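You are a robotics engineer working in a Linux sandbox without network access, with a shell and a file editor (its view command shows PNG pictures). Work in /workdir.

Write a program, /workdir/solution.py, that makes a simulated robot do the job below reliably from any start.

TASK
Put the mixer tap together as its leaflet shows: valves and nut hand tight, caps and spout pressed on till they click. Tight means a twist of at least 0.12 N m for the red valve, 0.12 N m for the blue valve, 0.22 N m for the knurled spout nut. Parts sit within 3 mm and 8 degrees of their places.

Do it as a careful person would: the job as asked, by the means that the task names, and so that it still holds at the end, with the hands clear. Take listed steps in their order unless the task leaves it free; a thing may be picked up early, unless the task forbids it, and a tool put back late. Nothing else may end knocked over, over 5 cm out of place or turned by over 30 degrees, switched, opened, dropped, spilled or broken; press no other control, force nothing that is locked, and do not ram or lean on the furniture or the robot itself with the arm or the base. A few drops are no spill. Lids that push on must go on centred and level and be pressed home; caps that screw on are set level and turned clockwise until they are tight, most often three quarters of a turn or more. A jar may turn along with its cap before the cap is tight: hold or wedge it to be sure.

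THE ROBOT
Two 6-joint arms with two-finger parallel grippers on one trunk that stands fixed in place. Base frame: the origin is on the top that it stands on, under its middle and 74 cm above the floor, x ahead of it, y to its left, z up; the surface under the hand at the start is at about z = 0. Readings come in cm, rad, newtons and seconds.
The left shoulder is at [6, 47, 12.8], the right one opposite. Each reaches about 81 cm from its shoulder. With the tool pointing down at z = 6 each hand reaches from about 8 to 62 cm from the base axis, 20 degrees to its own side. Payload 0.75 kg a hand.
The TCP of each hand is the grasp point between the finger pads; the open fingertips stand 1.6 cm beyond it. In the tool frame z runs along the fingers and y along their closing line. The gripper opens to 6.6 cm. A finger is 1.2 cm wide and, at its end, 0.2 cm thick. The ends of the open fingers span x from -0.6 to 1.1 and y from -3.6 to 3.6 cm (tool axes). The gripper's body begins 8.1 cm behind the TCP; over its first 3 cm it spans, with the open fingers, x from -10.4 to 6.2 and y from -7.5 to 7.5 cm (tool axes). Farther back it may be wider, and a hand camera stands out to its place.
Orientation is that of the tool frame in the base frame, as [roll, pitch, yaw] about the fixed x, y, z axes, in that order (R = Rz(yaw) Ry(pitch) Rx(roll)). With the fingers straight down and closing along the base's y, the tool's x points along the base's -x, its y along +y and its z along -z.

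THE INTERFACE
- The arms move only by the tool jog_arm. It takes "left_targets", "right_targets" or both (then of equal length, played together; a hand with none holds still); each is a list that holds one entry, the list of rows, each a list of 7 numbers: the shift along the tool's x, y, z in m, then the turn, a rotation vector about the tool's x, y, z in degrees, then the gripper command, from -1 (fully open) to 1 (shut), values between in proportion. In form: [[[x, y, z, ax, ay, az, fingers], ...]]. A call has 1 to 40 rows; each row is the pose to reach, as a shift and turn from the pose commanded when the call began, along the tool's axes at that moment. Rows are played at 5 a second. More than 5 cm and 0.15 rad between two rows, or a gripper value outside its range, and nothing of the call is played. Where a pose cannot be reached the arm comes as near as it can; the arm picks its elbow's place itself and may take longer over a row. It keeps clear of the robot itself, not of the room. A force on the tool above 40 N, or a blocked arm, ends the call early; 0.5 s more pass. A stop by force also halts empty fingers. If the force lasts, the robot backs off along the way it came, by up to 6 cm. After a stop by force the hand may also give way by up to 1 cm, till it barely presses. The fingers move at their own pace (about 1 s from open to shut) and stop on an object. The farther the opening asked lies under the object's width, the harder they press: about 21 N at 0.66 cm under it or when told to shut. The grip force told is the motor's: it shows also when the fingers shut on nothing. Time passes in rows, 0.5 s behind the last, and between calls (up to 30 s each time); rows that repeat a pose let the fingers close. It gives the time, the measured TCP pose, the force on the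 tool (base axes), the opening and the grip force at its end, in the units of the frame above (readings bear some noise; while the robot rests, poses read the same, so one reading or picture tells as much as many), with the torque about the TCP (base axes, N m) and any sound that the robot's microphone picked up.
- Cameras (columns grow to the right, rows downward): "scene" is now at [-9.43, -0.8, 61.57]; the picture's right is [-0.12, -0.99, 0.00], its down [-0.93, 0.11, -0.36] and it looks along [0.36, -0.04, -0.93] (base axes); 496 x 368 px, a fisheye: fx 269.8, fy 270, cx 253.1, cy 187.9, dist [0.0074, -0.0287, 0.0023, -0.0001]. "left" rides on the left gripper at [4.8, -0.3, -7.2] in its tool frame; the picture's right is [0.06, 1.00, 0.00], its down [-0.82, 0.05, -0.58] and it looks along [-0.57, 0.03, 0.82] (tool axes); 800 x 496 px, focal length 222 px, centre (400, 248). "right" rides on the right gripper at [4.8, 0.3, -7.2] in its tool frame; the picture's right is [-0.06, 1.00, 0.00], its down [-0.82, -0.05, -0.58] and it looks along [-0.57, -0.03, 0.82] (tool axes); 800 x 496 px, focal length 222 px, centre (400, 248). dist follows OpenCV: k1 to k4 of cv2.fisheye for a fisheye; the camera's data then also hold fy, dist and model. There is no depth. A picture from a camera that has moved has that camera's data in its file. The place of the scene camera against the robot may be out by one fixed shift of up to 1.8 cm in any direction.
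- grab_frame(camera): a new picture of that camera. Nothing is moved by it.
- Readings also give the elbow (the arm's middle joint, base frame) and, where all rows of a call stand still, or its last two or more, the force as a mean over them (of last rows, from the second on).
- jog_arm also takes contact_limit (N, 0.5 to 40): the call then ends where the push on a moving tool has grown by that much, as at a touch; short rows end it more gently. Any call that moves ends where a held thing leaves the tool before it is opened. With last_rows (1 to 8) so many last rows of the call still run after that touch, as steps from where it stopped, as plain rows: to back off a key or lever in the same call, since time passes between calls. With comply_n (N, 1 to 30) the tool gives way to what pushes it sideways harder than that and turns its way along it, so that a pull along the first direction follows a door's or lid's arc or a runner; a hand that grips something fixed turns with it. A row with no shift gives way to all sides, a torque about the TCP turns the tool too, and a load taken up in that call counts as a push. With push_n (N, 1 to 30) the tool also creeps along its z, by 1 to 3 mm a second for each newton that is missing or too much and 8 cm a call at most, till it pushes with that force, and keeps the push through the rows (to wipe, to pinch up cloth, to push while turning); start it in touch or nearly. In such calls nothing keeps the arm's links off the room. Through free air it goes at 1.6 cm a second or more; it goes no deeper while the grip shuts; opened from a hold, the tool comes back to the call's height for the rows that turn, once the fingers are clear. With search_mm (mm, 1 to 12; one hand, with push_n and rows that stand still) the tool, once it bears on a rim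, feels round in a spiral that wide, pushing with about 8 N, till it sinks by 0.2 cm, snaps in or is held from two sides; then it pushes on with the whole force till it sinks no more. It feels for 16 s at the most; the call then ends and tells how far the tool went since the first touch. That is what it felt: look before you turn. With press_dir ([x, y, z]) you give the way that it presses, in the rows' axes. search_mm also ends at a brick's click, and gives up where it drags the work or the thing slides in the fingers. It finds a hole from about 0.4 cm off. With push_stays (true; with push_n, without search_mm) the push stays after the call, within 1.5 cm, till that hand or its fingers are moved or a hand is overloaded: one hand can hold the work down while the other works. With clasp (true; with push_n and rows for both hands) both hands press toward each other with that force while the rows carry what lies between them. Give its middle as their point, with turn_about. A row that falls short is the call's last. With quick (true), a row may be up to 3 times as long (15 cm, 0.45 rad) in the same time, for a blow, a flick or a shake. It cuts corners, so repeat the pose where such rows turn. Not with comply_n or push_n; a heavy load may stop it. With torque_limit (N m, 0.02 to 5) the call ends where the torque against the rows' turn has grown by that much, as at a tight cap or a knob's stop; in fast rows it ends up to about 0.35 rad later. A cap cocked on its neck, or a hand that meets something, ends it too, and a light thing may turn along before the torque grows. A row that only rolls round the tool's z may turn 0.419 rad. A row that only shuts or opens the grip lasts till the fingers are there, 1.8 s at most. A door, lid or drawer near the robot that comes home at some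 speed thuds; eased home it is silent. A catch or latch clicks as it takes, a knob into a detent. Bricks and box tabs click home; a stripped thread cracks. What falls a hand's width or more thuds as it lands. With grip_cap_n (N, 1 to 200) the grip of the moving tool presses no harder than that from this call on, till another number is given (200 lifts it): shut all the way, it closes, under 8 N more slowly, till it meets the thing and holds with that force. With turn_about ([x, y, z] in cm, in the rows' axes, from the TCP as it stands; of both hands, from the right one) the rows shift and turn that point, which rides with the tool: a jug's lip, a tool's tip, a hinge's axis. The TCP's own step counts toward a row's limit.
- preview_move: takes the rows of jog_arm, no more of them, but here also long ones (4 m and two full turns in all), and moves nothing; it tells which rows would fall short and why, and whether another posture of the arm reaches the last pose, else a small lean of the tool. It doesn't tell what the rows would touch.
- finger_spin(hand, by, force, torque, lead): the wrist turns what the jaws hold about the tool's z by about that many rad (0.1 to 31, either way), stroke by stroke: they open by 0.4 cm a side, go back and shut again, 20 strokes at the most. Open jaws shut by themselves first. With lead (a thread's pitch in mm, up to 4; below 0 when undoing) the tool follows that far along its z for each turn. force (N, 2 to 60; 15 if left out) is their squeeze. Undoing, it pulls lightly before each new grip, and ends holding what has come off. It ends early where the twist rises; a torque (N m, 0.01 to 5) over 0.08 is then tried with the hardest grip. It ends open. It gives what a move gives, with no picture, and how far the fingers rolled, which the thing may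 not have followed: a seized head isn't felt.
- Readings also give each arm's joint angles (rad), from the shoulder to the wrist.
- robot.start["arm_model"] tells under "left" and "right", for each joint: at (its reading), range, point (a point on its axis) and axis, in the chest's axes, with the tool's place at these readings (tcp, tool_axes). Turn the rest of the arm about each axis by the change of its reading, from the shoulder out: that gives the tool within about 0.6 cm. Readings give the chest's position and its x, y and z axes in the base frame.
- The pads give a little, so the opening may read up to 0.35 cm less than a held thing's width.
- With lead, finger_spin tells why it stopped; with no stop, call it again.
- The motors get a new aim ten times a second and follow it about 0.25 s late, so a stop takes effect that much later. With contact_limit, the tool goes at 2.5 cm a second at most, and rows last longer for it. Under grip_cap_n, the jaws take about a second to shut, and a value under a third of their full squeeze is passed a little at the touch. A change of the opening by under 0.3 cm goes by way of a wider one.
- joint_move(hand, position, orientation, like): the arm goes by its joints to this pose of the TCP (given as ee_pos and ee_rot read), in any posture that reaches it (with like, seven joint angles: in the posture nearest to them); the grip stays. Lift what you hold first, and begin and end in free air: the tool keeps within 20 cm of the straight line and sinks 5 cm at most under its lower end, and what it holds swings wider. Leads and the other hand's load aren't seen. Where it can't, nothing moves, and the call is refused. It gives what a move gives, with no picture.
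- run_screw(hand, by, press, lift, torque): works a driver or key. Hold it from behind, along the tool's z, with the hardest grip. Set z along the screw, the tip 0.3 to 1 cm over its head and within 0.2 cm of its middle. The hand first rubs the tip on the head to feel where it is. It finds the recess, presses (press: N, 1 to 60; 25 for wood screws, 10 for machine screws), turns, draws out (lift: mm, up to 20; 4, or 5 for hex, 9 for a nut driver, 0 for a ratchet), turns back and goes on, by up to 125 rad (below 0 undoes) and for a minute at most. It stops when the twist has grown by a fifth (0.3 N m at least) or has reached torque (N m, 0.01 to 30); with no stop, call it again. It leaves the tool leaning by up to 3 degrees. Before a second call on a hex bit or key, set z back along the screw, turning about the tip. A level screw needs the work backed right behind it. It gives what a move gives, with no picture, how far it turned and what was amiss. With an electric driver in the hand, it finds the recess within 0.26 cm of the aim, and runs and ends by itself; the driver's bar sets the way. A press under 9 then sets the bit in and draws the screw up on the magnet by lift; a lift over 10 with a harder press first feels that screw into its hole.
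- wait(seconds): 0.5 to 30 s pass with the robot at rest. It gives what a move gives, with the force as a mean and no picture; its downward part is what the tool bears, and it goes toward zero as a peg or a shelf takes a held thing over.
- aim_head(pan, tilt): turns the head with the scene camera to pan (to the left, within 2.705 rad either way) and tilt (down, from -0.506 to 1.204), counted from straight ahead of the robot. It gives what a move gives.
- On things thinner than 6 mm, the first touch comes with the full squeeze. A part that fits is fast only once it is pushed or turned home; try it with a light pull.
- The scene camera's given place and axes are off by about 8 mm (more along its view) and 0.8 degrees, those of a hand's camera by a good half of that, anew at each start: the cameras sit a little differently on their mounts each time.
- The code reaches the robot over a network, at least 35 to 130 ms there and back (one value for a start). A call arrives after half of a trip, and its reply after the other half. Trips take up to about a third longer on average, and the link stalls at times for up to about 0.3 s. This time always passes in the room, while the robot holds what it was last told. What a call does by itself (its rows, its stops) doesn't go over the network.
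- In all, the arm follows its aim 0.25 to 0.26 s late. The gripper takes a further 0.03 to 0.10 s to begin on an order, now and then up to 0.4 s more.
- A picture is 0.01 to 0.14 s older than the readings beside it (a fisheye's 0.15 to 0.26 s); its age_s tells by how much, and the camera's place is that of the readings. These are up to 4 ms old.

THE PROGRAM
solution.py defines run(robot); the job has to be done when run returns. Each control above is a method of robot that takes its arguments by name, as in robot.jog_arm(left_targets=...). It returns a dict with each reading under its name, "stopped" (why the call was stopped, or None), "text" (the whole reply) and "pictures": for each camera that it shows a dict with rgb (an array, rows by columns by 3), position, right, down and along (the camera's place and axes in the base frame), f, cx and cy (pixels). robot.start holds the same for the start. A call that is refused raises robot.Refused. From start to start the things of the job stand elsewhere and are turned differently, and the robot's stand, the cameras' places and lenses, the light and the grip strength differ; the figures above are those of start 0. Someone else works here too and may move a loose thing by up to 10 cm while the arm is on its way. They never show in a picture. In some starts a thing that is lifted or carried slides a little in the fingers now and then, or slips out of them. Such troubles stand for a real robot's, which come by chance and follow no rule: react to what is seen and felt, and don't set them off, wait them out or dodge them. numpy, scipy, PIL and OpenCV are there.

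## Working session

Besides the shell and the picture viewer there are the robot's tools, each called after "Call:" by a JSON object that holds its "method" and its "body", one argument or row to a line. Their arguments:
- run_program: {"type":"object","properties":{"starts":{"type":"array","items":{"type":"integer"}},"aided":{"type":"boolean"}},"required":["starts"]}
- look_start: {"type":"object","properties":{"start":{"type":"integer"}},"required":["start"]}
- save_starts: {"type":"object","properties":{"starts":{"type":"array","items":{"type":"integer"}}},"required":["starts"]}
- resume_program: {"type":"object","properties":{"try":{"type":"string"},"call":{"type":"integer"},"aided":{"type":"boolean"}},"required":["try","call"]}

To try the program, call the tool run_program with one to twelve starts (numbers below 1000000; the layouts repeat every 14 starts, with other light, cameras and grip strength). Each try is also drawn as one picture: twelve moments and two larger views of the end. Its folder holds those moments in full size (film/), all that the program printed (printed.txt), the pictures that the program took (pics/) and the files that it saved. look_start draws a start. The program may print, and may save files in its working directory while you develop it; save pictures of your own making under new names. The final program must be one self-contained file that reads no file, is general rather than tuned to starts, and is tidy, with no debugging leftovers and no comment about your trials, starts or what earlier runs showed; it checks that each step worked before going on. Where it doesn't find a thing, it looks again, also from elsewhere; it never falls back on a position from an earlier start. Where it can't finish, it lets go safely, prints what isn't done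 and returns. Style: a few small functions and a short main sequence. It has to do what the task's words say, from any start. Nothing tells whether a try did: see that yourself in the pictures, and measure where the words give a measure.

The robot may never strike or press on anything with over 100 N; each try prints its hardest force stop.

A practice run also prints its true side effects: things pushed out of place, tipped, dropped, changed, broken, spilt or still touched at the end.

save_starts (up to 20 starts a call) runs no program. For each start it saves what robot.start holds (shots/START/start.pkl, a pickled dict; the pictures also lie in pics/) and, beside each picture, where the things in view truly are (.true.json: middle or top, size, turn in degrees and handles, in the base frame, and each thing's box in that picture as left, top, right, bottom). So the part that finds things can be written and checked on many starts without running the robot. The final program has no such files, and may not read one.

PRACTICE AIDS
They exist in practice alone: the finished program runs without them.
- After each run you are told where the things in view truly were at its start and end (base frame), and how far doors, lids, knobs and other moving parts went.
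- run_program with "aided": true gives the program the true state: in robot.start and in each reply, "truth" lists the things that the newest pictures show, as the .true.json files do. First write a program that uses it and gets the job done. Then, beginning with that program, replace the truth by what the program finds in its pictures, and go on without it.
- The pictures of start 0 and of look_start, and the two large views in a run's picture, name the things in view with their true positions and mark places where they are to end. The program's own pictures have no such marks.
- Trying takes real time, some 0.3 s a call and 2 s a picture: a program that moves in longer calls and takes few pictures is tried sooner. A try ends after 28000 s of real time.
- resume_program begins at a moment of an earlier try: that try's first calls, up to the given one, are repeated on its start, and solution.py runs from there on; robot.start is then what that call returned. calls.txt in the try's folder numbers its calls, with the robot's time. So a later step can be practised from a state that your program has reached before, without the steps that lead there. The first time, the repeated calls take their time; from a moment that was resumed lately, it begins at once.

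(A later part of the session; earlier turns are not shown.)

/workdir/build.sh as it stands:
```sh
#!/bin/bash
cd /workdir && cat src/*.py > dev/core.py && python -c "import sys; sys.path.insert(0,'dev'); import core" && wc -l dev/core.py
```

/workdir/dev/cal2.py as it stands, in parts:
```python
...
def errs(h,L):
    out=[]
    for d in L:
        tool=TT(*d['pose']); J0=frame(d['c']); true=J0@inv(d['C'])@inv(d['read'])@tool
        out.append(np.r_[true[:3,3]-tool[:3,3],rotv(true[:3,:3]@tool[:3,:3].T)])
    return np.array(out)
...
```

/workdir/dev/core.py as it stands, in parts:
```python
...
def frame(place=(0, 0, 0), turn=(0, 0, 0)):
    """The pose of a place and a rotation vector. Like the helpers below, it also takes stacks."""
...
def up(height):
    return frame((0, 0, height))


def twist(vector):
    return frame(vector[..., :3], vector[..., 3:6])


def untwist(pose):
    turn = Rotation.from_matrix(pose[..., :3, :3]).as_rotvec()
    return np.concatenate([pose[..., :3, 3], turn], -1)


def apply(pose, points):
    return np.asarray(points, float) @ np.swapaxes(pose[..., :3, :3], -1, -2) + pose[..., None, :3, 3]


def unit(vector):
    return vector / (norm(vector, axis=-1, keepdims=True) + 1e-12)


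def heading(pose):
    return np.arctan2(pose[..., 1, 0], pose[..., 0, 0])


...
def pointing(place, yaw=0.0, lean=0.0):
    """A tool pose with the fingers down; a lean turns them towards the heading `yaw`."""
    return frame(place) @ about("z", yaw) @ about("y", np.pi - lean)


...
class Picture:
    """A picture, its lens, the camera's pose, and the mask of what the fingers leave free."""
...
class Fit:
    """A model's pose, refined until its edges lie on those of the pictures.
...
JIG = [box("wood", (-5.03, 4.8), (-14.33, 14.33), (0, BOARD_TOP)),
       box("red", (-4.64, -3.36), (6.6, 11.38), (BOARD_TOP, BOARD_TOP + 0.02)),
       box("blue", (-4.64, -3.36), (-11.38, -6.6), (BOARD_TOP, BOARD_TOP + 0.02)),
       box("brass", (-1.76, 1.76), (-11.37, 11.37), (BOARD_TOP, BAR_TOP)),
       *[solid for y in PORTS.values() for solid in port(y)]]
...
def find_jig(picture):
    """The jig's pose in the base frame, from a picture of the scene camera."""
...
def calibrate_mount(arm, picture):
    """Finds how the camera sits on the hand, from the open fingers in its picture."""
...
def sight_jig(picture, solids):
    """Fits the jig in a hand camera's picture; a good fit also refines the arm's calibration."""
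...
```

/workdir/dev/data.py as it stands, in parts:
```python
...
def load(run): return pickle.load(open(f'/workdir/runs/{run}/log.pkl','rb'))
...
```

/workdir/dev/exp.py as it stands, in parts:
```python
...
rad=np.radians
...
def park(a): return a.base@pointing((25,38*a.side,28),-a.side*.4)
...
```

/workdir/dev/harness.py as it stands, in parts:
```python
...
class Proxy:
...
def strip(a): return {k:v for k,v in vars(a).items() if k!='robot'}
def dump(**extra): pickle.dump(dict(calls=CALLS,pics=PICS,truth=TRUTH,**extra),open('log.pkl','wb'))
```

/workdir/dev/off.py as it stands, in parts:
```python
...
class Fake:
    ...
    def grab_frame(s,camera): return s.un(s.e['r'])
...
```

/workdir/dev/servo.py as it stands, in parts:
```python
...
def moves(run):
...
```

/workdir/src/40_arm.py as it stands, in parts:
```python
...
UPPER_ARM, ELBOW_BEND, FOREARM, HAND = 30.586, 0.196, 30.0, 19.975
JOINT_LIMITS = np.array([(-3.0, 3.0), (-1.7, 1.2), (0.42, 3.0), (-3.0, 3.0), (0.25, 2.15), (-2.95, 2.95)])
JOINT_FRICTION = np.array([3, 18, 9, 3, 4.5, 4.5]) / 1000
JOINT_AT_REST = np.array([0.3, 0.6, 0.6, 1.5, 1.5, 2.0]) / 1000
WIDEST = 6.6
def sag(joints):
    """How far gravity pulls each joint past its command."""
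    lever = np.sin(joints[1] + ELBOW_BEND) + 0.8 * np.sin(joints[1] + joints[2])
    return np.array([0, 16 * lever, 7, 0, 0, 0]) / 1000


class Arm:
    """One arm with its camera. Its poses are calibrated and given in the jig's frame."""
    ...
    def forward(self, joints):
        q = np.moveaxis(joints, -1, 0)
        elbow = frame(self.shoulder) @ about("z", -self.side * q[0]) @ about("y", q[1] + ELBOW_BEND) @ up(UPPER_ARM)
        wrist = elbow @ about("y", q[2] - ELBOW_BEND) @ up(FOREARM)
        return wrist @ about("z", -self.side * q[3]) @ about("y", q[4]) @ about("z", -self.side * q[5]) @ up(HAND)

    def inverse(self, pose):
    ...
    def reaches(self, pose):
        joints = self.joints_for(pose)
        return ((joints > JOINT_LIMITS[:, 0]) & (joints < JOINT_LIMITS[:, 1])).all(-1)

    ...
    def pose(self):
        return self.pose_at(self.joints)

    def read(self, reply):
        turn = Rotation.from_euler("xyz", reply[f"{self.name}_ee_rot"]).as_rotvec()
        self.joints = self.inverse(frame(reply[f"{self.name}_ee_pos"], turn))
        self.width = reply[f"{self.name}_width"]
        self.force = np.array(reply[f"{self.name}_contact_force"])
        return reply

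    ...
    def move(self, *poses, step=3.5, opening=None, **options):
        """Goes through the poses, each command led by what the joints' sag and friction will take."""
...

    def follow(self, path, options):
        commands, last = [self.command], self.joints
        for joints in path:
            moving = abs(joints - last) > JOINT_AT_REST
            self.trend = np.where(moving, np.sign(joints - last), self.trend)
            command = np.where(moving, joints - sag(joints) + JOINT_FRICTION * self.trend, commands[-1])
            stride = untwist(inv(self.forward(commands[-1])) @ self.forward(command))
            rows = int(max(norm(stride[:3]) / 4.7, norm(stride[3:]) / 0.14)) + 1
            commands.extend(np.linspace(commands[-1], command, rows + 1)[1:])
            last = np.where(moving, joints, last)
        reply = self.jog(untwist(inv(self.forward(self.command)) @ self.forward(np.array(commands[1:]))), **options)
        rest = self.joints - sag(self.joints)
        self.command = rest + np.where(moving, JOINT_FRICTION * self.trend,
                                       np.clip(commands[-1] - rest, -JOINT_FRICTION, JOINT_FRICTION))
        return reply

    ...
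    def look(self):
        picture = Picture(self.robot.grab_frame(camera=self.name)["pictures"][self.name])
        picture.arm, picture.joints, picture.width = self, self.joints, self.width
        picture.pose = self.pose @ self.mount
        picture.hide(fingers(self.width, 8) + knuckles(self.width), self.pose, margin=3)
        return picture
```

```bash
cd /workdir
python - <<'E'
s=open('src/40_arm.py').read()
s=s.replace('''JOINT_FRICTION = np.array([3, 18, 9, 3, 4.5, 4.5]) / 1000
''','')
s=s.replace('''    lever = np.sin(joints[1] + ELBOW_BEND) + 0.8 * np.sin(joints[1] + joints[2])
    return np.array([0, 16 * lever, 7, 0, 0, 0]) / 1000
''','''    return np.array([0, 8 + 21 * np.sin(joints[1] + ELBOW_BEND), 7, 0, 0, 0]) / 1000


def friction(joints):
    """How far each joint trails its command while it moves."""
    return np.array([3, 12 + 8 * abs(np.sin(joints[1] + ELBOW_BEND)), 9, 3, 4.5, 4.5]) / 1000
''')
s=s.replace('joints - sag(joints) + JOINT_FRICTION * self.trend','joints - sag(joints) + friction(joints) * self.trend')
s=s.replace('''        rest = self.joints - sag(self.joints)
        self.command = rest + np.where(moving, JOINT_FRICTION * self.trend,
                                       np.clip(commands[-1] - rest, -JOINT_FRICTION, JOINT_FRICTION))
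''','''        rest, play = self.joints - sag(self.joints), friction(self.joints)
        self.command = rest + np.where(moving, play * self.trend, np.clip(commands[-1] - rest, -play, play))
''')
s=s.replace('''    def follow(self, path''','''    def aimed(self, pose, point):
        """The pose, but turned as the hand is now if that is near enough; the tool's point stays in place."""
        if norm(untwist(inv(self.pose) @ pose)[3:]) > 0.014:
            return pose
        return frame(apply(pose, [point])[0] - apply(self.pose, [point])[0]) @ self.pose

    def funnel(self, pose, point=(0, 0, 0), heights=(1.4, 0.7, 0.0), **options):
        """Comes down on the pose in stages, so that no joint has to turn back against its friction."""
        sideways = unit(np.cross((0, 0, 1), pose[:3, 3] - apply(self.base, [self.shoulder])[0]))
        sideways *= np.sign(sideways @ (self.pose - pose)[:3, 3])
        for height in heights:
            goal = frame(sideways * 0.06 * height ** 2) @ up(height) @ pose
            reply = self.move(self.aimed(goal, point), step=1.0 if height == heights[0] else 0.4, **options)
            if reply["stopped"]:
                break
        return reply

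    def follow(self, path''')
open('src/40_arm.py','w').write(s)
E
./build.sh; cat > solution.py <<'E'
import sys; sys.path.insert(0,'/workdir/dev')
from exp import *
SURVEY=[(30,38,25,0,0),(42,32,24,0,12),(39,17,23,-20,15),(31,16,23,-90,0),(27,13,22,0,0),(18,15,22,-5,-5),(19,17,22,-90,0),(13,23,22,-150,0),(15,29,23,0,0),(27,30,24,80,0)]
NEAR=[(-7,4,15,0,5),(-3,9,14,-80,-5),(0,12,14,-130,0),(-8,12,14,-35,20),(-4,6,16,40,-5),(-3,3,12,-30,-8)]
def run(robot):
    robot=Proxy(robot); arms=[Arm(robot,h) for h in ('left','right')]; errs=[]
    try:
        for a in arms: a.move(pointing((25,38*a.side,28),-a.side*.4))
        robot.aim_head(pan=0,tilt=1.0); sc=Picture(robot.grab_frame(camera='scene')['pictures']['scene']); f=find_jig(sc)
        for a in arms:
            B=a.base=a.first_base=inv(frame([*f.pose[:2,3],0],[0,0,heading(f.pose)])); S['tag']='mount'
            out=['%.2f'%calibrate_mount(a,a.look())]; S['tag']='survey'
            for i,(x,y,z,yaw,lean) in enumerate(SURVEY+NEAR):
                P=pointing((x,y*a.side,z),rad(yaw*a.side),rad(lean))
                if i<len(SURVEY): P=a.base@P
                if i==len(SURVEY): a.move(pointing((-10,10*a.side,24),-a.side*.8))
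                if not a.reaches(P): P=frame((-3,3*a.side,0))@P
                if not a.reaches(P): out.append('x'); continue
                r=a.move(P); T=a.pose; g=sight_jig(a.look(),JIG); out.append(('-' if g is None else '%.0f'%(100*g.quality))+'!'*(bool(r['stopped']) or any('reach' in k for k in r)))
            print(*out); S['tag']='funnel'
            for x,y,z,yaw in ((0,9,10,-60),(-2,6,12,-20),(-1,10,11,-100),(-14,15,10,-50),(-16,26,10,-20)):
                P=pointing((x,y*a.side,z),rad(yaw*a.side))
                if not a.reaches(up(2.5)@P@frame((-2.5,0,0))): continue
                a.move(up(6)@P@frame((2,0,0)) if a.reaches(up(6)@P@frame((2,0,0))) else up(3)@P); a.move(up(2.5)@P@frame((-2.5,0,0))); a.funnel(P); e=(a.pose-P)[:3,3]; rot=untwist(a.pose@inv(P))[3:]
                a.move(a.aimed(up(-1)@P,(0,0,0)),step=.25,contact_limit=5); errs.append(np.r_[e,(a.pose-up(-1)@P)[:3,3],rot*5.73]*10)
            a.move(pointing((-10,14*a.side,24),-a.side*.8),park(a))
        print('rms',np.sqrt((np.array(errs)**2).mean(0)))
    except Exception as e: print(traceback.format_exc()[-400:])
    finally: dump(arms=[strip(a) for a in arms],errs=errs,scene=sc.data)
E
```

```text
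557 dev/core.py
```

Call:
{"method": "run_program", "body": {
  "starts": [0,1,2,4,5,6,7,8,9,10,12,13],
  "aided": true
}}

```text
start 0: the program ran to its end; ended at 215 s after 134 calls; force stops 0; side effects: none; picture: runs/010_start0/film.png
truly, at the start (base frame, cm): cover plate middle [5.1, -15.7, 0.7], turned -164.0 degrees; valve seat middle [20.8, -32.0, 0.7], turned -116.0 degrees; seal ring middle [42.8, 27.4, 1.7], turned -94.0 degrees; valve seat middle [19.4, -5.2, 0.7], turned -65.0 degrees; seal ring middle [42.6, 22.2, 1.7], turned -95.0 degrees; flow limiter middle [23.1, 6.5, 0.7], turned 135.0 degrees; seal ring middle [42.2, 14.8, 1.7], turned -90.0 degrees; valve shroud middle [5.0, 23.1, 2.5], turned -180.0 degrees; cross handle middle [27.6, 26.6, 1.0], turned 172.0 degrees; valve shroud middle [27.3, 18.2, 2.5], turned -65.0 degrees; cross handle middle [44.6, -1.9, 1.0], turned 100.0 degrees; red valve middle [11.2, -3.1, 3.3], turned -10.0 degrees; red index cap middle [0.3, -29.4, 0.6], turned -83.0 degrees; blue valve middle [49.5, -16.4, 3.3], turned 79.0 degrees; blue index cap middle [13.0, -26.8, 0.6], turned -113.0 degrees; knurled spout nut middle [40.2, -34.2, 1.6], turned -13.0 degrees
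truly, at the end (base frame, cm): cover plate middle [5.1, -15.7, 0.7], turned -164.0 degrees; valve seat middle [20.8, -32.0, 0.7], turned -116.0 degrees; seal ring middle [42.8, 27.4, 1.7], turned -94.0 degrees; valve seat middle [19.4, -5.2, 0.7], turned -65.0 degrees; seal ring middle [42.6, 22.2, 1.7], turned -95.0 degrees; flow limiter middle [23.1, 6.5, 0.7], turned 135.0 degrees; seal ring middle [42.2, 14.8, 1.7], turned -90.0 degrees; valve shroud middle [5.0, 23.1, 2.5], turned -180.0 degrees; cross handle middle [27.6, 26.6, 1.0], turned 172.0 degrees; valve shroud middle [27.3, 18.2, 2.5], turned -65.0 degrees; cross handle middle [44.6, -1.9, 1.0], turned 100.0 degrees; red valve middle [11.2, -3.1, 3.3], turned -10.0 degrees; red index cap middle [0.3, -29.4, 0.6], turned -83.0 degrees; blue valve middle [49.5, -16.4, 3.3], turned 79.0 degrees; blue index cap middle [13.0, -26.8, 0.6], turned -113.0 degrees; knurled spout nut middle [40.2, -34.2, 1.6], turned -13.0 degrees
0.60 - - 48 48 52 - 50 45 - - 48 52 52 49 54 54
0.56 50 - 48 53 48 48 49 43 - - 48 50 51 42 52 53
rms [0.98 0.4  1.73 0.77 0.48 1.08 0.39 0.19 0.34]

start 1: the program ran to its end; ended at 196 s after 128 calls; force stops 0; side effects: none; picture: runs/010_start1/film.png
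truly, at the start (base frame, cm): cover plate middle [16.2, -14.2, 0.7], turned 162.0 degrees; valve seat middle [53.2, 6.8, 0.7], turned 165.0 degrees; seal ring middle [47.2, 27.2, 1.7], turned -90.0 degrees; valve seat middle [62.4, 30.4, 0.7], turned 131.0 degrees; seal ring middle [47.2, 21.0, 1.7], turned -90.0 degrees; flow limiter middle [47.3, 3.0, 0.7], turned 166.0 degrees; seal ring middle [47.2, 14.8, 1.7], turned -90.0 degrees; valve shroud middle [25.4, 21.1, 2.5], turned 59.0 degrees; cross handle middle [26.2, 9.3, 1.0], turned 77.0 degrees; valve shroud middle [38.5, 19.0, 2.5], turned -120.0 degrees; cross handle middle [16.7, 24.6, 1.0], turned -49.0 degrees; red valve middle [11.7, -12.1, 4.6], turned -139.0 degrees; red index cap middle [29.0, -35.8, 0.6], turned -32.0 degrees; blue valve middle [49.2, -1.7, 3.3], turned -108.0 degrees; blue index cap middle [47.5, -13.4, 0.6], turned -92.0 degrees; knurled spout nut middle [40.1, -40.9, 1.6], turned -4.0 degrees
truly, at the end (base frame, cm): cover plate middle [16.2, -14.2, 0.7], turned 162.0 degrees; valve seat middle [53.2, 6.8, 0.7], turned 165.0 degrees; seal ring middle [47.2, 27.2, 1.7], turned -90.0 degrees; seal ring middle [47.2, 21.0, 1.7], turned -90.0 degrees; flow limiter middle [47.3, 3.0, 0.7], turned 166.0 degrees; seal ring middle [47.2, 14.8, 1.7], turned -90.0 degrees; valve shroud middle [25.4, 21.1, 2.5], turned 59.0 degrees; cross handle middle [26.2, 9.3, 1.0], turned 77.0 degrees; valve shroud middle [38.5, 19.0, 2.5], turned -120.0 degrees; cross handle middle [16.7, 24.6, 1.0], turned -49.0 degrees; red valve middle [11.7, -12.1, 4.6], turned -139.0 degrees; red index cap middle [29.0, -35.8, 0.6], turned -32.0 degrees; blue valve middle [49.2, -1.7, 3.3], turned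 -108.0 degrees; blue index cap middle [47.5, -13.4, 0.6], turned -92.0 degrees; knurled spout nut middle [40.1, -40.9, 1.6], turned -4.0 degrees; swan neck spout middle [47.9, -26.5, 9.1], turned 90.0 degrees
0.60 54 - 59 56 53 - - - - - 49 57 54 51 57 52
0.57 52 49 50 52 52 52 55 - - - 52 52 54 48 54 52
rms [0.61 0.46 2.19 0.66 0.76 0.96 0.26 0.2  0.27]

start 2: the program ran to its end; ended at 201 s after 128 calls; force stops 0; side effects: none; picture: runs/010_start2/film.png
truly, at the start (base frame, cm): cover plate middle [7.4, -13.3, 0.7], turned 6.0 degrees; valve seat middle [44.8, -23.9, 0.7], turned 150.0 degrees; seal ring middle [42.2, 22.2, 1.7], turned -90.0 degrees; valve seat middle [42.6, -12.9, 0.7], turned 20.0 degrees; seal ring middle [42.2, 14.9, 1.7], turned -89.0 degrees; flow limiter middle [17.1, 3.4, 0.7], turned -96.0 degrees; seal ring middle [42.2, 9.8, 1.7], turned -90.0 degrees; valve shroud middle [24.3, -5.8, 2.5], turned 177.0 degrees; cross handle middle [31.6, 15.9, 1.0], turned 94.0 degrees; valve shroud middle [13.0, 12.2, 2.5], turned -175.0 degrees; cross handle middle [21.2, 15.9, 1.0], turned 39.0 degrees; red valve middle [21.4, -44.6, 3.3], turned -148.0 degrees; red index cap middle [15.4, -22.1, 0.6], turned -174.0 degrees; blue valve middle [43.6, -19.0, 3.3], turned 41.0 degrees; blue index cap middle [18.3, -46.0, 0.6], turned 57.0 degrees; knurled spout nut middle [4.0, -29.9, 1.6], turned 123.0 degrees
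truly, at the end (base frame, cm): cover plate middle [7.4, -13.3, 0.7], turned 6.0 degrees; valve seat middle [44.8, -23.9, 0.7], turned 150.0 degrees; seal ring middle [42.2, 22.2, 1.7], turned -90.0 degrees; valve seat middle [42.6, -12.9, 0.7], turned 20.0 degrees; seal ring middle [42.2, 14.9, 1.7], turned -89.0 degrees; flow limiter middle [17.1, 3.4, 0.7], turned -96.0 degrees; seal ring middle [42.2, 9.8, 1.7], turned -90.0 degrees; valve shroud middle [24.3, -5.8, 2.5], turned 177.0 degrees; cross handle middle [31.6, 15.9, 1.0], turned 94.0 degrees; valve shroud middle [13.0, 12.2, 2.5], turned -175.0 degrees; cross handle middle [21.2, 15.9, 1.0], turned 39.0 degrees; red valve middle [21.4, -44.6, 3.3], turned -148.0 degrees; red index cap middle [15.4, -22.1, 0.6], turned -174.0 degrees; blue valve middle [43.6, -19.0, 3.3], turned 41.0 degrees; blue index cap middle [18.3, -46.0, 0.6], turned 57.0 degrees; knurled spout nut middle [4.0, -29.9, 1.6], turned 123.0 degrees
0.58 - - 52 51 52 - 52 50 - - 51 56 56 50 55 50
0.63 52 - 43 57 55 56 56 52 - - 57 55 57 53 56 55
rms [0.42 0.59 1.89 0.52 0.8  1.56 0.3  0.26 0.42]

start 4: the program ran to its end; ended at 194 s after 122 calls; force stops 0; side effects: none; picture: runs/010_start4/film.png
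truly, at the start (base frame, cm): cover plate middle [24.7, 1.0, 0.7], turned -78.0 degrees; valve seat middle [33.3, -20.4, 0.7], turned -112.0 degrees; seal ring middle [47.4, 27.2, 1.7], turned -80.0 degrees; valve seat middle [47.1, -16.9, 0.7], turned -34.0 degrees; seal ring middle [46.9, 21.5, 1.7], turned -86.0 degrees; flow limiter middle [41.7, 23.7, 0.7], turned -55.0 degrees; seal ring middle [46.8, 15.8, 1.7], turned -99.0 degrees; valve shroud middle [15.3, -2.8, 2.5], turned 67.0 degrees; cross handle middle [33.5, 27.2, 1.0], turned 77.0 degrees; valve shroud middle [33.2, 18.7, 2.5], turned 91.0 degrees; cross handle middle [21.0, 19.7, 1.0], turned -98.0 degrees; red valve middle [44.6, -41.2, 3.3], turned 161.0 degrees; red index cap middle [54.3, -34.8, 0.6], turned -46.0 degrees; blue valve middle [33.9, -36.4, 3.3], turned 9.0 degrees; blue index cap middle [14.9, -35.9, 0.6], turned 38.0 degrees; knurled spout nut middle [12.1, -11.8, 1.6], turned -54.0 degrees
truly, at the end (base frame, cm): cover plate middle [24.7, 1.0, 0.7], turned -78.0 degrees; seal ring middle [47.4, 27.2, 1.7], turned -80.0 degrees; valve seat middle [47.1, -16.9, 0.7], turned -34.0 degrees; seal ring middle [46.9, 21.5, 1.7], turned -86.0 degrees; flow limiter middle [41.7, 23.7, 0.7], turned -55.0 degrees; seal ring middle [46.8, 15.8, 1.7], turned -99.0 degrees; valve shroud middle [15.3, -2.8, 2.5], turned 67.0 degrees; cross handle middle [33.5, 27.2, 1.0], turned 77.0 degrees; valve shroud middle [33.2, 18.7, 2.5], turned 91.0 degrees; cross handle middle [21.0, 19.7, 1.0], turned -98.0 degrees; red valve middle [44.6, -41.2, 3.3], turned 161.0 degrees; red index cap middle [54.3, -34.8, 0.6], turned -46.0 degrees; blue valve middle [33.9, -36.4, 3.3], turned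 9.0 degrees; blue index cap middle [14.9, -35.9, 0.6], turned 38.0 degrees; knurled spout nut middle [12.1, -11.8, 1.6], turned -54.0 degrees; swan neck spout middle [47.9, -26.5, 9.1], turned 90.0 degrees
0.57 50 - 55 52 51 - - - - - 46 51 51 48 54 48
0.52 43 - 47 48 45 45 48 - - - 45 47 47 - 49 49
rms [1.25 0.83 1.51 0.99 0.79 2.39 0.26 0.27 0.5 ]

start 5: the program ran to its end; ended at 193 s after 128 calls; force stops 0; side effects: none; picture: runs/010_start5/film.png
truly, at the start (base frame, cm): cover plate middle [19.2, 0.8, 0.7], turned -50.0 degrees; valve seat middle [52.7, 16.5, 0.7], turned -39.0 degrees; seal ring middle [47.2, 27.2, 1.7], turned -90.0 degrees; valve seat middle [49.1, 2.8, 0.7], turned -46.0 degrees; seal ring middle [47.2, 20.3, 1.7], turned -91.0 degrees; flow limiter middle [61.2, 26.3, 0.7], turned -139.0 degrees; seal ring middle [47.1, 15.3, 1.7], turned -87.0 degrees; valve shroud middle [27.4, 20.9, 2.5], turned -84.0 degrees; cross handle middle [36.1, 27.6, 1.0], turned 148.0 degrees; valve shroud middle [35.2, 15.5, 2.5], turned 37.0 degrees; cross handle middle [17.1, 17.9, 1.0], turned 135.0 degrees; red valve middle [19.8, -5.8, 3.3], turned 170.0 degrees; red index cap middle [26.4, -42.8, 0.6], turned -32.0 degrees; blue valve middle [45.7, 0.3, 3.3], turned 140.0 degrees; blue index cap middle [22.7, -17.0, 0.6], turned 72.0 degrees; knurled spout nut middle [33.9, -35.7, 1.6], turned -71.0 degrees
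truly, at the end (base frame, cm): cover plate middle [19.2, 0.8, 0.7], turned -50.0 degrees; seal ring middle [47.2, 27.2, 1.7], turned -90.0 degrees; valve seat middle [49.1, 2.8, 0.7], turned -46.0 degrees; seal ring middle [47.2, 20.3, 1.7], turned -91.0 degrees; seal ring middle [47.1, 15.3, 1.7], turned -87.0 degrees; valve shroud middle [27.4, 20.9, 2.5], turned -84.0 degrees; cross handle middle [36.1, 27.6, 1.0], turned 148.0 degrees; valve shroud middle [35.2, 15.5, 2.5], turned 37.0 degrees; cross handle middle [17.1, 17.9, 1.0], turned 135.0 degrees; red valve middle [19.8, -5.8, 3.3], turned 170.0 degrees; red index cap middle [26.4, -42.8, 0.6], turned -32.0 degrees; blue valve middle [45.7, 0.3, 3.3], turned 140.0 degrees; blue index cap middle [22.7, -17.0, 0.6], turned 72.0 degrees; knurled spout nut middle [33.9, -35.7, 1.6], turned -71.0 degrees; swan neck spout middle [47.9, -26.5, 9.1], turned 90.0 degrees; short peg middle [25.2, 49.4, 4.4], turned -90.0 degrees
0.56 50 - 57 56 57 54 - - - - 52 57 56 52 57 51
0.57 44 - 50 50 47 47 49 - - - 47 49 51 44 52 52
rms [0.69 0.85 2.21 0.73 0.75 1.13 0.35 0.26 0.31]

start 6: the program ran to its end; ended at 208 s after 134 calls; force stops 0; side effects: none; picture: runs/010_start6/film.png
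truly, at the start (base frame, cm): cover plate middle [9.9, -3.9, 0.7], turned -88.0 degrees; valve seat middle [46.6, -19.9, 0.7], turned 13.0 degrees; seal ring middle [42.2, 27.2, 1.7], turned -90.0 degrees; valve seat middle [49.6, 1.5, 0.7], turned 168.0 degrees; seal ring middle [42.1, 21.4, 1.7], turned -99.0 degrees; flow limiter middle [42.9, 2.8, 0.7], turned -105.0 degrees; seal ring middle [42.2, 14.8, 1.7], turned -90.0 degrees; valve shroud middle [24.5, 23.4, 2.5], turned 26.0 degrees; cross handle middle [13.3, 22.4, 1.0], turned -39.0 degrees; valve shroud middle [18.3, -5.7, 2.5], turned -90.0 degrees; cross handle middle [19.9, 7.4, 1.0], turned 103.0 degrees; red valve middle [22.5, -36.4, 3.3], turned -174.0 degrees; red index cap middle [13.0, -32.5, 0.6], turned 179.0 degrees; blue valve middle [41.7, -4.6, 3.3], turned 100.0 degrees; blue index cap middle [30.8, -33.0, 0.6], turned 29.0 degrees; knurled spout nut middle [42.9, -13.3, 1.6], turned 71.0 degrees
truly, at the end (base frame, cm): cover plate middle [9.9, -3.9, 0.7], turned -88.0 degrees; valve seat middle [46.6, -19.9, 0.7], turned 13.0 degrees; seal ring middle [42.2, 27.2, 1.7], turned -90.0 degrees; valve seat middle [49.6, 1.5, 0.7], turned 168.0 degrees; seal ring middle [42.1, 21.4, 1.7], turned -99.0 degrees; flow limiter middle [42.9, 2.8, 0.7], turned -105.0 degrees; seal ring middle [42.2, 14.8, 1.7], turned -90.0 degrees; valve shroud middle [24.5, 23.4, 2.5], turned 26.0 degrees; cross handle middle [13.3, 22.4, 1.0], turned -39.0 degrees; valve shroud middle [18.3, -5.7, 2.5], turned -90.0 degrees; cross handle middle [19.9, 7.4, 1.0], turned 103.0 degrees; red valve middle [22.5, -36.4, 3.3], turned -174.0 degrees; red index cap middle [13.0, -32.5, 0.6], turned 179.0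 degrees; blue valve middle [41.7, -4.6, 3.3], turned 100.0 degrees; blue index cap middle [30.8, -33.0, 0.6], turned 29.0 degrees; knurled spout nut middle [42.9, -13.3, 1.6], turned 71.0 degrees
0.62 56 - 52 53 58 - 55 50 - - 51 56 56 53 56 56
0.62 54 - 51 58 55 57 56 50 - - 55 55 57 50 55 54
rms [0.97 0.56 2.49 0.92 0.73 1.83 0.3  0.12 0.27]

start 7: the program ran to its end; ended at 187 s after 122 calls; force stops 0; side effects: none; picture: runs/010_start7/film.png
truly, at the start (base frame, cm): cover plate middle [14.9, -14.1, 0.7], turned 120.0 degrees; valve seat middle [42.5, -24.4, 0.7], turned -47.0 degrees; valve seat middle [42.9, -6.7, 0.7], turned -170.0 degrees; seal ring middle [42.2, 16.0, 1.7], turned -90.0 degrees; flow limiter middle [49.1, -4.9, 0.7], turned 25.0 degrees; seal ring middle [41.8, 10.0, 1.7], turned -86.0 degrees; valve shroud middle [9.0, 6.2, 2.5], turned 121.0 degrees; cross handle middle [19.5, 3.1, 1.0], turned -4.0 degrees; valve shroud middle [33.7, 22.9, 2.5], turned -138.0 degrees; cross handle middle [50.1, 28.3, 1.0], turned 118.0 degrees; red valve middle [12.5, -31.3, 3.3], turned 108.0 degrees; red index cap middle [30.0, -37.9, 0.6], turned -18.0 degrees; blue valve middle [18.5, -27.3, 3.3], turned 10.0 degrees; blue index cap middle [7.4, -31.8, 0.6], turned -160.0 degrees; knurled spout nut middle [48.5, -41.8, 1.6], turned 8.0 degrees; swan neck spout middle [42.9, -31.5, 9.1], turned 90.0 degrees
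truly, at the end (base frame, cm): cover plate middle [14.9, -14.1, 0.7], turned 120.0 degrees; valve seat middle [42.5, -24.4, 0.7], turned -47.0 degrees; seal ring middle [42.2, 22.2, 1.7], turned -90.0 degrees; valve seat middle [42.9, -6.7, 0.7], turned -170.0 degrees; seal ring middle [42.2, 16.0, 1.7], turned -90.0 degrees; flow limiter middle [49.1, -4.9, 0.7], turned 25.0 degrees; valve shroud middle [9.0, 6.2, 2.5], turned 121.0 degrees; cross handle middle [19.5, 3.1, 1.0], turned -4.0 degrees; valve shroud middle [33.7, 22.9, 2.5], turned -138.0 degrees; cross handle middle [50.1, 28.3, 1.0], turned 118.0 degrees; red valve middle [12.5, -31.3, 3.3], turned 108.0 degrees; red index cap middle [30.0, -37.9, 0.6], turned -18.0 degrees; blue valve middle [18.5, -27.3, 3.3], turned 10.0 degrees; blue index cap middle [7.4, -31.8, 0.6], turned -160.0 degrees; knurled spout nut middle [48.5, -41.8, 1.6], turned 8.0 degrees; swan neck spout middle [42.9, -31.5, 9.1], turned 90.0 degrees
0.57 - - 47 45 51 - 48 45 - - 48 50 50 47 55 47
0.56 46 - 45 49 47 43 46 42 - - 46 48 48 - 49 50
rms [0.63 0.7  0.49 0.64 0.72 0.74 0.31 0.2  0.44]

start 8: the program ran to its end; ended at 205 s after 134 calls; force stops 0; side effects: none; picture: runs/010_start8/film.png
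truly, at the start (base frame, cm): cover plate middle [14.6, -5.4, 0.7], turned 104.0 degrees; valve seat middle [52.8, 13.2, 0.7], turned 173.0 degrees; seal ring middle [47.3, 27.6, 1.7], turned -96.0 degrees; valve seat middle [25.3, 4.6, 0.7], turned -17.0 degrees; seal ring middle [47.2, 21.0, 1.7], turned -90.0 degrees; flow limiter middle [45.3, -20.9, 0.7], turned -1.0 degrees; seal ring middle [47.3, 14.3, 1.7], turned -81.0 degrees; valve shroud middle [50.2, 4.4, 2.5], turned -2.0 degrees; cross handle middle [22.4, 13.4, 1.0], turned -68.0 degrees; valve shroud middle [62.4, 23.1, 2.5], turned 179.0 degrees; cross handle middle [55.1, 22.4, 1.0], turned 76.0 degrees; red valve middle [15.7, -29.7, 3.3], turned -54.0 degrees; red index cap middle [40.7, -36.6, 0.6], turned -113.0 degrees; blue valve middle [28.3, -31.1, 3.3], turned 76.0 degrees; blue index cap middle [47.6, -15.0, 0.6], turned 135.0 degrees; knurled spout nut middle [33.3, -47.4, 1.6], turned 52.0 degrees
truly, at the end (base frame, cm): cover plate middle [14.6, -5.4, 0.7], turned 104.0 degrees; valve seat middle [52.8, 13.2, 0.7], turned 173.0 degrees; seal ring middle [47.3, 27.6, 1.7], turned -96.0 degrees; valve seat middle [25.3, 4.6, 0.7], turned -17.0 degrees; seal ring middle [47.2, 21.0, 1.7], turned -90.0 degrees; flow limiter middle [45.3, -20.9, 0.7], turned -1.0 degrees; seal ring middle [47.3, 14.3, 1.7], turned -81.0 degrees; valve shroud middle [50.2, 4.4, 2.5], turned -2.0 degrees; cross handle middle [22.4, 13.4, 1.0], turned -68.0 degrees; valve shroud middle [62.4, 23.1, 2.5], turned 179.0 degrees; cross handle middle [55.1, 22.4, 1.0], turned 76.0 degrees; red valve middle [15.7, -29.7, 3.3], turned -54.0 degrees; red index cap middle [40.7, -36.6, 0.6], turned -113.0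 degrees; blue valve middle [28.3, -31.1, 3.3], turned 76.0 degrees; blue index cap middle [47.6, -15.0, 0.6], turned 135.0 degrees; knurled spout nut middle [33.3, -47.4, 1.6], turned 52.0 degrees
0.58 - - 57 55 54 - - - - - 50 56 53 51 57 51
0.59 49 48 51 50 50 50 53 - - - 50 51 52 48 54 52
rms [0.71 0.73 2.22 0.65 0.53 1.   0.34 0.28 0.31]

start 9: the program ran to its end; ended at 196 s after 128 calls; force stops 0; side effects: none; picture: runs/010_start9/film.png
truly, at the start (base frame, cm): cover plate middle [22.8, -12.5, 0.7], turned 95.0 degrees; valve seat middle [43.7, -0.7, 0.7], turned 161.0 degrees; seal ring middle [42.2, 22.2, 1.7], turned -90.0 degrees; valve seat middle [47.7, -13.1, 0.7], turned -150.0 degrees; seal ring middle [42.0, 16.8, 1.7], turned -91.0 degrees; flow limiter middle [48.6, -3.9, 0.7], turned 69.0 degrees; seal ring middle [42.2, 9.8, 1.7], turned -90.0 degrees; valve shroud middle [11.6, -6.4, 2.5], turned 40.0 degrees; cross handle middle [10.8, 22.8, 1.0], turned -49.0 degrees; valve shroud middle [23.5, 20.1, 2.5], turned -176.0 degrees; cross handle middle [24.2, 9.0, 1.0], turned 72.0 degrees; red valve middle [40.4, -38.6, 3.3], turned 28.0 degrees; red index cap middle [1.9, -24.3, 0.6], turned 80.0 degrees; blue valve middle [36.9, -44.1, 3.3], turned 80.0 degrees; blue index cap middle [22.8, -39.5, 0.6], turned 50.0 degrees; knurled spout nut middle [6.1, -15.9, 1.6], turned -119.0 degrees
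truly, at the end (base frame, cm): cover plate middle [22.8, -12.5, 0.7], turned 95.0 degrees; valve seat middle [43.7, -0.7, 0.7], turned 161.0 degrees; seal ring middle [42.2, 22.2, 1.7], turned -90.0 degrees; valve seat middle [47.7, -13.1, 0.7], turned -150.0 degrees; seal ring middle [42.0, 16.8, 1.7], turned -91.0 degrees; flow limiter middle [48.6, -3.9, 0.7], turned 69.0 degrees; seal ring middle [42.2, 9.8, 1.7], turned -90.0 degrees; valve shroud middle [11.6, -6.4, 2.5], turned 40.0 degrees; cross handle middle [10.8, 22.8, 1.0], turned -49.0 degrees; valve shroud middle [23.5, 20.1, 2.5], turned -176.0 degrees; cross handle middle [24.2, 9.0, 1.0], turned 72.0 degrees; red valve middle [40.4, -38.6, 3.3], turned 28.0 degrees; red index cap middle [1.9, -24.3, 0.6], turned 80.0 degrees; blue valve middle [36.9, -44.1, 3.3], turned 80.0 degrees; blue index cap middle [22.8, -39.5, 0.6], turned 50.0 degrees; knurled spout nut middle [6.1, -15.9, 1.6], turned -119.0 degrees
0.59 - - 50 48 52 - 50 47 - - 48 53 52 49 55 48
0.59 56 - 53 58 56 56 56 50 - - 56 55 57 52 58 56
rms [0.51 0.4  2.32 0.66 0.82 2.02 0.33 0.39 0.43]

start 10: the program ran to its end; ended at 171 s after 108 calls; force stops 0; side effects: none; picture: runs/010_start10/film.png
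truly, at the start (base frame, cm): cover plate middle [27.4, -19.2, 0.7], turned -91.0 degrees; seal ring middle [46.8, 16.2, 1.7], turned -94.0 degrees; valve seat middle [54.2, 9.1, 0.7], turned -20.0 degrees; seal ring middle [46.9, 10.9, 1.7], turned -91.0 degrees; seal ring middle [46.6, 4.2, 1.7], turned -93.0 degrees; valve shroud middle [34.8, 2.9, 2.5], turned 35.0 degrees; cross handle middle [17.1, -13.7, 1.0], turned 171.0 degrees; valve shroud middle [24.8, 1.2, 2.5], turned -75.0 degrees; cross handle middle [27.6, 17.9, 1.0], turned 6.0 degrees; red valve middle [24.9, -47.5, 3.3], turned 45.0 degrees; red index cap middle [18.9, -29.7, 0.6], turned 80.0 degrees; blue valve middle [26.7, -7.6, 4.6], turned -17.0 degrees; blue index cap middle [52.2, -22.3, 0.6], turned 174.0 degrees; knurled spout nut middle [42.6, -51.7, 1.6], turned -177.0 degrees; swan neck spout middle [47.9, -36.5, 9.1], turned 90.0 degrees; peg tip middle [25.2, 26.5, 1.0], turned -90.0 degrees
truly, at the end (base frame, cm): cover plate middle [27.4, -19.2, 0.7], turned -91.0 degrees; valve seat middle [52.6, -14.3, 0.7], turned -13.0 degrees; seal ring middle [46.8, 16.2, 1.7], turned -94.0 degrees; valve seat middle [54.2, 9.1, 0.7], turned -20.0 degrees; seal ring middle [46.9, 10.9, 1.7], turned -91.0 degrees; flow limiter middle [47.1, -16.3, 0.7], turned 18.0 degrees; seal ring middle [46.6, 4.2, 1.7], turned -93.0 degrees; valve shroud middle [34.8, 2.9, 2.5], turned 35.0 degrees; cross handle middle [17.1, -13.7, 1.0], turned 171.0 degrees; valve shroud middle [24.8, 1.2, 2.5], turned -75.0 degrees; cross handle middle [27.6, 17.9, 1.0], turned 6.0 degrees; red valve middle [24.9, -47.5, 3.3], turned 45.0 degrees; red index cap middle [18.9, -29.7, 0.6], turned 80.0 degrees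; blue valve middle [26.7, -7.6, 4.6], turned -17.0 degrees; blue index cap middle [52.2, -22.3, 0.6], turned 174.0 degrees; knurled spout nut middle [42.6, -51.7, 1.6], turned -177.0 degrees
0.62 - - 56 51 50 - - - - - x x 53 51 x x
0.50 49 47 49 55 48 47 47 - 49 48 49 50 50 43 51 51
rms [0.46 0.8  1.36 0.49 0.59 1.42 0.23 0.23 0.29]

start 12: the program ran to its end; ended at 194 s after 128 calls; force stops 0; side effects: none; picture: runs/010_start12/film.png
truly, at the start (base frame, cm): cover plate middle [25.6, -5.2, 0.7], turned -93.0 degrees; valve seat middle [50.3, -6.1, 0.7], turned 87.0 degrees; seal ring middle [46.8, 27.8, 1.7], turned -79.0 degrees; valve seat middle [46.3, 1.6, 0.7], turned 98.0 degrees; seal ring middle [47.1, 20.3, 1.7], turned -95.0 degrees; flow limiter middle [49.2, -18.9, 0.7], turned -173.0 degrees; seal ring middle [46.8, 14.5, 1.7], turned -94.0 degrees; valve shroud middle [26.3, 16.5, 2.5], turned -163.0 degrees; cross handle middle [20.7, 25.3, 1.0], turned 98.0 degrees; valve shroud middle [13.2, 8.3, 2.5], turned 11.0 degrees; cross handle middle [36.0, 22.2, 1.0], turned -25.0 degrees; red valve middle [18.2, 1.8, 3.3], turned 73.0 degrees; red index cap middle [33.2, -39.1, 0.6], turned 117.0 degrees; blue valve middle [41.2, -36.4, 3.3], turned -131.0 degrees; blue index cap middle [25.2, -45.3, 0.6], turned -46.0 degrees; knurled spout nut middle [11.9, -12.1, 1.6], turned -85.0 degrees
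truly, at the end (base frame, cm): cover plate middle [25.6, -5.2, 0.7], turned -93.0 degrees; valve seat middle [50.3, -6.1, 0.7], turned 87.0 degrees; seal ring middle [46.8, 27.8, 1.7], turned -79.0 degrees; valve seat middle [46.3, 1.6, 0.7], turned 98.0 degrees; seal ring middle [47.1, 20.3, 1.7], turned -95.0 degrees; flow limiter middle [49.2, -18.9, 0.7], turned -173.0 degrees; seal ring middle [46.8, 14.5, 1.7], turned -94.0 degrees; valve shroud middle [26.3, 16.5, 2.5], turned -163.0 degrees; cross handle middle [20.7, 25.3, 1.0], turned 98.0 degrees; valve shroud middle [13.2, 8.3, 2.5], turned 11.0 degrees; cross handle middle [36.0, 22.2, 1.0], turned -25.0 degrees; red valve middle [18.2, 1.8, 3.3], turned 73.0 degrees; red index cap middle [33.2, -39.1, 0.6], turned 117.0 degrees; blue valve middle [41.2, -36.4, 3.3], turned -131.0 degrees; blue index cap middle [25.2, -45.3, 0.6], turned -46.0 degrees; knurled spout nut middle [11.9, -12.1, 1.6], turned -85.0 degrees
0.60 - - 62 59 57 - - - - - 51 60 57 54 58 54
0.54 49 51 50 50 51 50 53 - - - 50 51 51 47 53 52
rms [0.65 0.99 1.34 0.79 1.09 2.3  0.33 0.16 0.29]

start 13: the program ran to its end; ended at 204 s after 128 calls; force stops 0; side effects: none; picture: runs/010_start13/film.png
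truly, at the start (base frame, cm): cover plate middle [14.5, -6.0, 0.7], turned 66.0 degrees; valve seat middle [50.5, 6.3, 0.7], turned -34.0 degrees; seal ring middle [46.9, 26.6, 1.7], turned -89.0 degrees; valve seat middle [30.4, -14.5, 0.7], turned 68.0 degrees; seal ring middle [47.2, 19.7, 1.7], turned -92.0 degrees; flow limiter middle [39.8, 17.2, 0.7], turned 89.0 degrees; seal ring middle [47.3, 14.2, 1.7], turned -93.0 degrees; valve shroud middle [31.6, 21.2, 2.5], turned 13.0 degrees; cross handle middle [20.7, 22.9, 1.0], turned -144.0 degrees; valve shroud middle [27.9, 2.1, 2.5], turned 23.0 degrees; cross handle middle [16.9, 12.3, 1.0], turned 106.0 degrees; red valve middle [21.3, -29.2, 3.3], turned 166.0 degrees; red index cap middle [18.5, -20.9, 0.6], turned -98.0 degrees; blue valve middle [36.1, -36.6, 3.3], turned 28.0 degrees; blue index cap middle [16.3, -36.1, 0.6], turned 172.0 degrees; knurled spout nut middle [9.1, -30.8, 1.6], turned 64.0 degrees
truly, at the end (base frame, cm): cover plate middle [14.5, -6.0, 0.7], turned 66.0 degrees; seal ring middle [46.9, 26.6, 1.7], turned -89.0 degrees; seal ring middle [47.2, 19.7, 1.7], turned -92.0 degrees; flow limiter middle [39.8, 17.2, 0.7], turned 89.0 degrees; seal ring middle [47.3, 14.2, 1.7], turned -93.0 degrees; valve shroud middle [31.6, 21.2, 2.5], turned 13.0 degrees; cross handle middle [20.7, 22.9, 1.0], turned -144.0 degrees; valve shroud middle [27.9, 2.1, 2.5], turned 23.0 degrees; cross handle middle [16.9, 12.3, 1.0], turned 106.0 degrees; red valve middle [21.3, -29.2, 3.3], turned 166.0 degrees; red index cap middle [18.5, -20.9, 0.6], turned -98.0 degrees; blue valve middle [36.1, -36.6, 3.3], turned 28.0 degrees; blue index cap middle [16.3, -36.1, 0.6], turned 172.0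 degrees; knurled spout nut middle [9.1, -30.8, 1.6], turned 64.0 degrees; swan neck spout middle [47.9, -26.5, 9.1], turned 90.0 degrees; short peg middle [25.2, 49.4, 4.4], turned -90.0 degrees
0.58 56 - 61 59 56 - - - - - 52 58 57 54 58 52
0.61 51 54 54 55 53 57 57 - - - 55 53 57 48 56 55
rms [0.73 0.82 0.99 0.5  1.13 1.28 0.2  0.17 0.36]
```

```bash
cd /workdir && cat > dev/t.py <<'E'
from off import *
def mk(h):
    a=C.Arm.__new__(C.Arm); a.name=h; a.side=1 if h=='left' else -1; a.shoulder=np.array([6,47*a.side,12.8]); return a
np.set_printoptions(precision=1,suppress=True,linewidth=200)
for k,h in ((6,'right'),):
    L=load(f'010_start{k}'); a=mk(h); a.read(L['calls'][0]['r']); cmd=a.forward(a.joints); cl=a.joints; t0=0
    for c in L['calls'][1:]:
        if c['name']=='jog_arm' and h+'_targets' in c['kw']:
            rows=np.array(c['kw'][h+'_targets'][0]); tw=np.c_[rows[:,:3]*100,np.radians(rows[:,3:6])]; q0=a.joints
            a.read(c['r']); cmd=cmd@C.twist(tw[-1]); cq=a.inverse(cmd)
            if c['tag']=='funnel': print(len(rows),'%.1f'%(c['r']['time']-t0),'dc',(cq-cl)*1000,'dq',(a.joints-q0)*1000,'e',(a.joints-cq)*1000)
            cl=cq
        t0=c['r'].get('time',t0)
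E
python dev/t.py | head -24
```

```text
6 1.9 dc [-115.9 -313.1  324.2  -63.3 -151.1 -627.5] dq [-108.7 -278.8  314.1  -64.1 -149.4 -623.8] e [ 5.1 28.3 -6.9 -6.3  5.3 11. ]
2 1.1 dc [  22.   192.2 -161.9    8.4  -28.2   21.6] dq [  13.4  141.8 -130.7    8.   -30.7    9.3] e [ -3.5 -22.1  24.3  -6.7   2.9  -1.4]
3 1.2 dc [-12.9 -90.  167.1  -0.1 -90.1 -16.4] dq [ -6.4 -37.8 135.9   1.  -87.  -12.7] e [ 3.  30.1 -7.  -5.6  6.   2.3]
1 0.8 dc [-3.  -7.1 15.8 -0.  -8.5 -3. ] dq [ -1.2  -9.   19.5  -0.1 -10.6  -0.9] e [ 4.8 28.3 -3.2 -5.7  3.8  4.5]
2 1.0 dc [ -2.3  40.4  10.1   0.  -18.7  -2.5] dq [ -1.3  -0.    7.2  -0.3 -16.5  -0.7] e [  5.8 -12.1  -6.1  -6.    6.1   6.3]
6 1.8 dc [ -1.   13.6  30.2   0.  -44.   -0. ] dq [ -3.2  19.   24.5  -0.5 -43.6  -1.7] e [  3.6  -6.7 -11.8  -6.5   6.5   4.7]
8 2.2 dc [ 113.1 -107.  -214.3   -8.4  291.2  818.3] dq [ 107.9  -68.3 -198.8   -7.8  288.4  810.4] e [-1.6 32.   3.7 -5.9  3.6 -3.2]
2 1.0 dc [-62.6 165.6 -96.9   4.2 -59.6 -65.6] dq [-55.6 119.1 -91.8   2.9 -48.9 -54. ] e [  5.4 -14.5   8.9  -7.2  14.3   8.3]
3 1.2 dc [ 32.  -87.5 162.3   0.6 -88.4  34.7] dq [ 27.4 -38.1 138.6   3.  -90.8  29.3] e [  0.8  34.9 -14.9  -4.8  11.8   2.9]
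1 0.8 dc [-6.6 -6.7 12.5 -0.  -5.5 -0.1] dq [ -2.6  -7.6  16.7  -1.2 -10.9  -0.9] e [  4.8  34.1 -10.6  -5.9   6.5   2. ]
2 1.0 dc [  9.5  36.8  13.7  -0.1 -18.4   3.3] dq [  2.5  -2.4  13.3  -0.6 -18.7   3.3] e [ -2.2  -5.1 -11.1  -6.5   6.1   2. ]
6 1.8 dc [  1.   10.3  29.6   0.1 -40.1  -0.1] dq [  4.1   6.1  35.6   0.2 -44.3   5.7] e [ 1.  -9.4 -5.1 -6.3  1.9  7.8]
14 3.6 dc [ -117.5  -186.7    27.7    -8.4   152.2 -1517.2] dq [ -114.4  -144.6    24.1    -8.1   154.  -1518.6] e [ 4.1 32.7 -8.6 -6.1  3.7  6.4]
2 1.1 dc [ 88.4 133.9 -67.4   5.5 -86.   92.3] dq [ 85.9  95.8 -57.4   5.2 -74.3  89. ] e [ 1.6 -5.4  1.4 -6.4 15.4  3.1]
4 1.5 dc [-50.  -67.4 132.4  -0.6 -62.9 -54.9] dq [-48.3 -31.1 121.6   1.1 -71.3 -56.2] e [ 3.2 30.9 -9.4 -4.7  7.   1.7]
1 0.8 dc [ 8.2 33.4  5.1  0.2 -7.5 11.1] dq [ 6.1 -1.1  4.   0.  -7.3 15.2] e [  1.1  -3.6 -10.5  -4.8   7.2   5.8]
3 1.2 dc [-10.6   7.5  19.4  -0.1 -27.  -12.1] dq [ -7.6   5.9  14.9  -1.1 -22.1 -13.5] e [  4.1  -5.2 -15.   -5.8  12.    4.4]
5 1.6 dc [  9.4  11.1  25.3   0.2 -36.6   2. ] dq [  4.6  11.8  24.8   0.9 -35.    3.7] e [ -0.7  -4.5 -15.5  -5.   13.7   6.1]
11 2.8 dc [ 239.5 -494.8  384.1    2.6  100.3 1117.1] dq [ 242.3 -474.5  396.9   -1.1   80.1 1112.6] e [ 2.1 15.8 -2.7 -8.8 -6.5  1.7]
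2 1.0 dc [ -38.9  197.8  -99.6   -0.1 -105.8  -36.1] dq [-25.3 168.6 -80.5   1.3 -95.6 -21.1] e [ 15.6 -13.4  16.4  -7.4   3.6  16.7]
3 1.2 dc [ 10.8 -83.1 131.5   0.4 -55.6  11.6] dq [  4.6 -52.  115.7  -1.9 -63.2   7.7] e [ 9.4 17.6  0.6 -9.7 -4.1 12.8]
2 1.1 dc [  5.3  29.6  12.4  -0.2 -16.2   9. ] dq [ 0.6  1.3  6.9  3.1 -8.7  0.7] e [  4.7 -10.8  -5.   -6.5   3.4   4.4]
3 1.2 dc [  3.6  12.6  19.7   0.2 -32.4   2.2] dq [  2.1  14.   19.6  -0.1 -31.5   3.2] e [ 3.1 -9.3 -5.  -6.7  4.3  5.4]
4 1.4 dc [  1.5  15.5  17.8   0.1 -33.5  -0.1] dq [  0.9  15.4  11.5  -0.5 -26.9   2. ] e [  2.5  -9.4 -11.3  -7.3  10.9   7.5]
```

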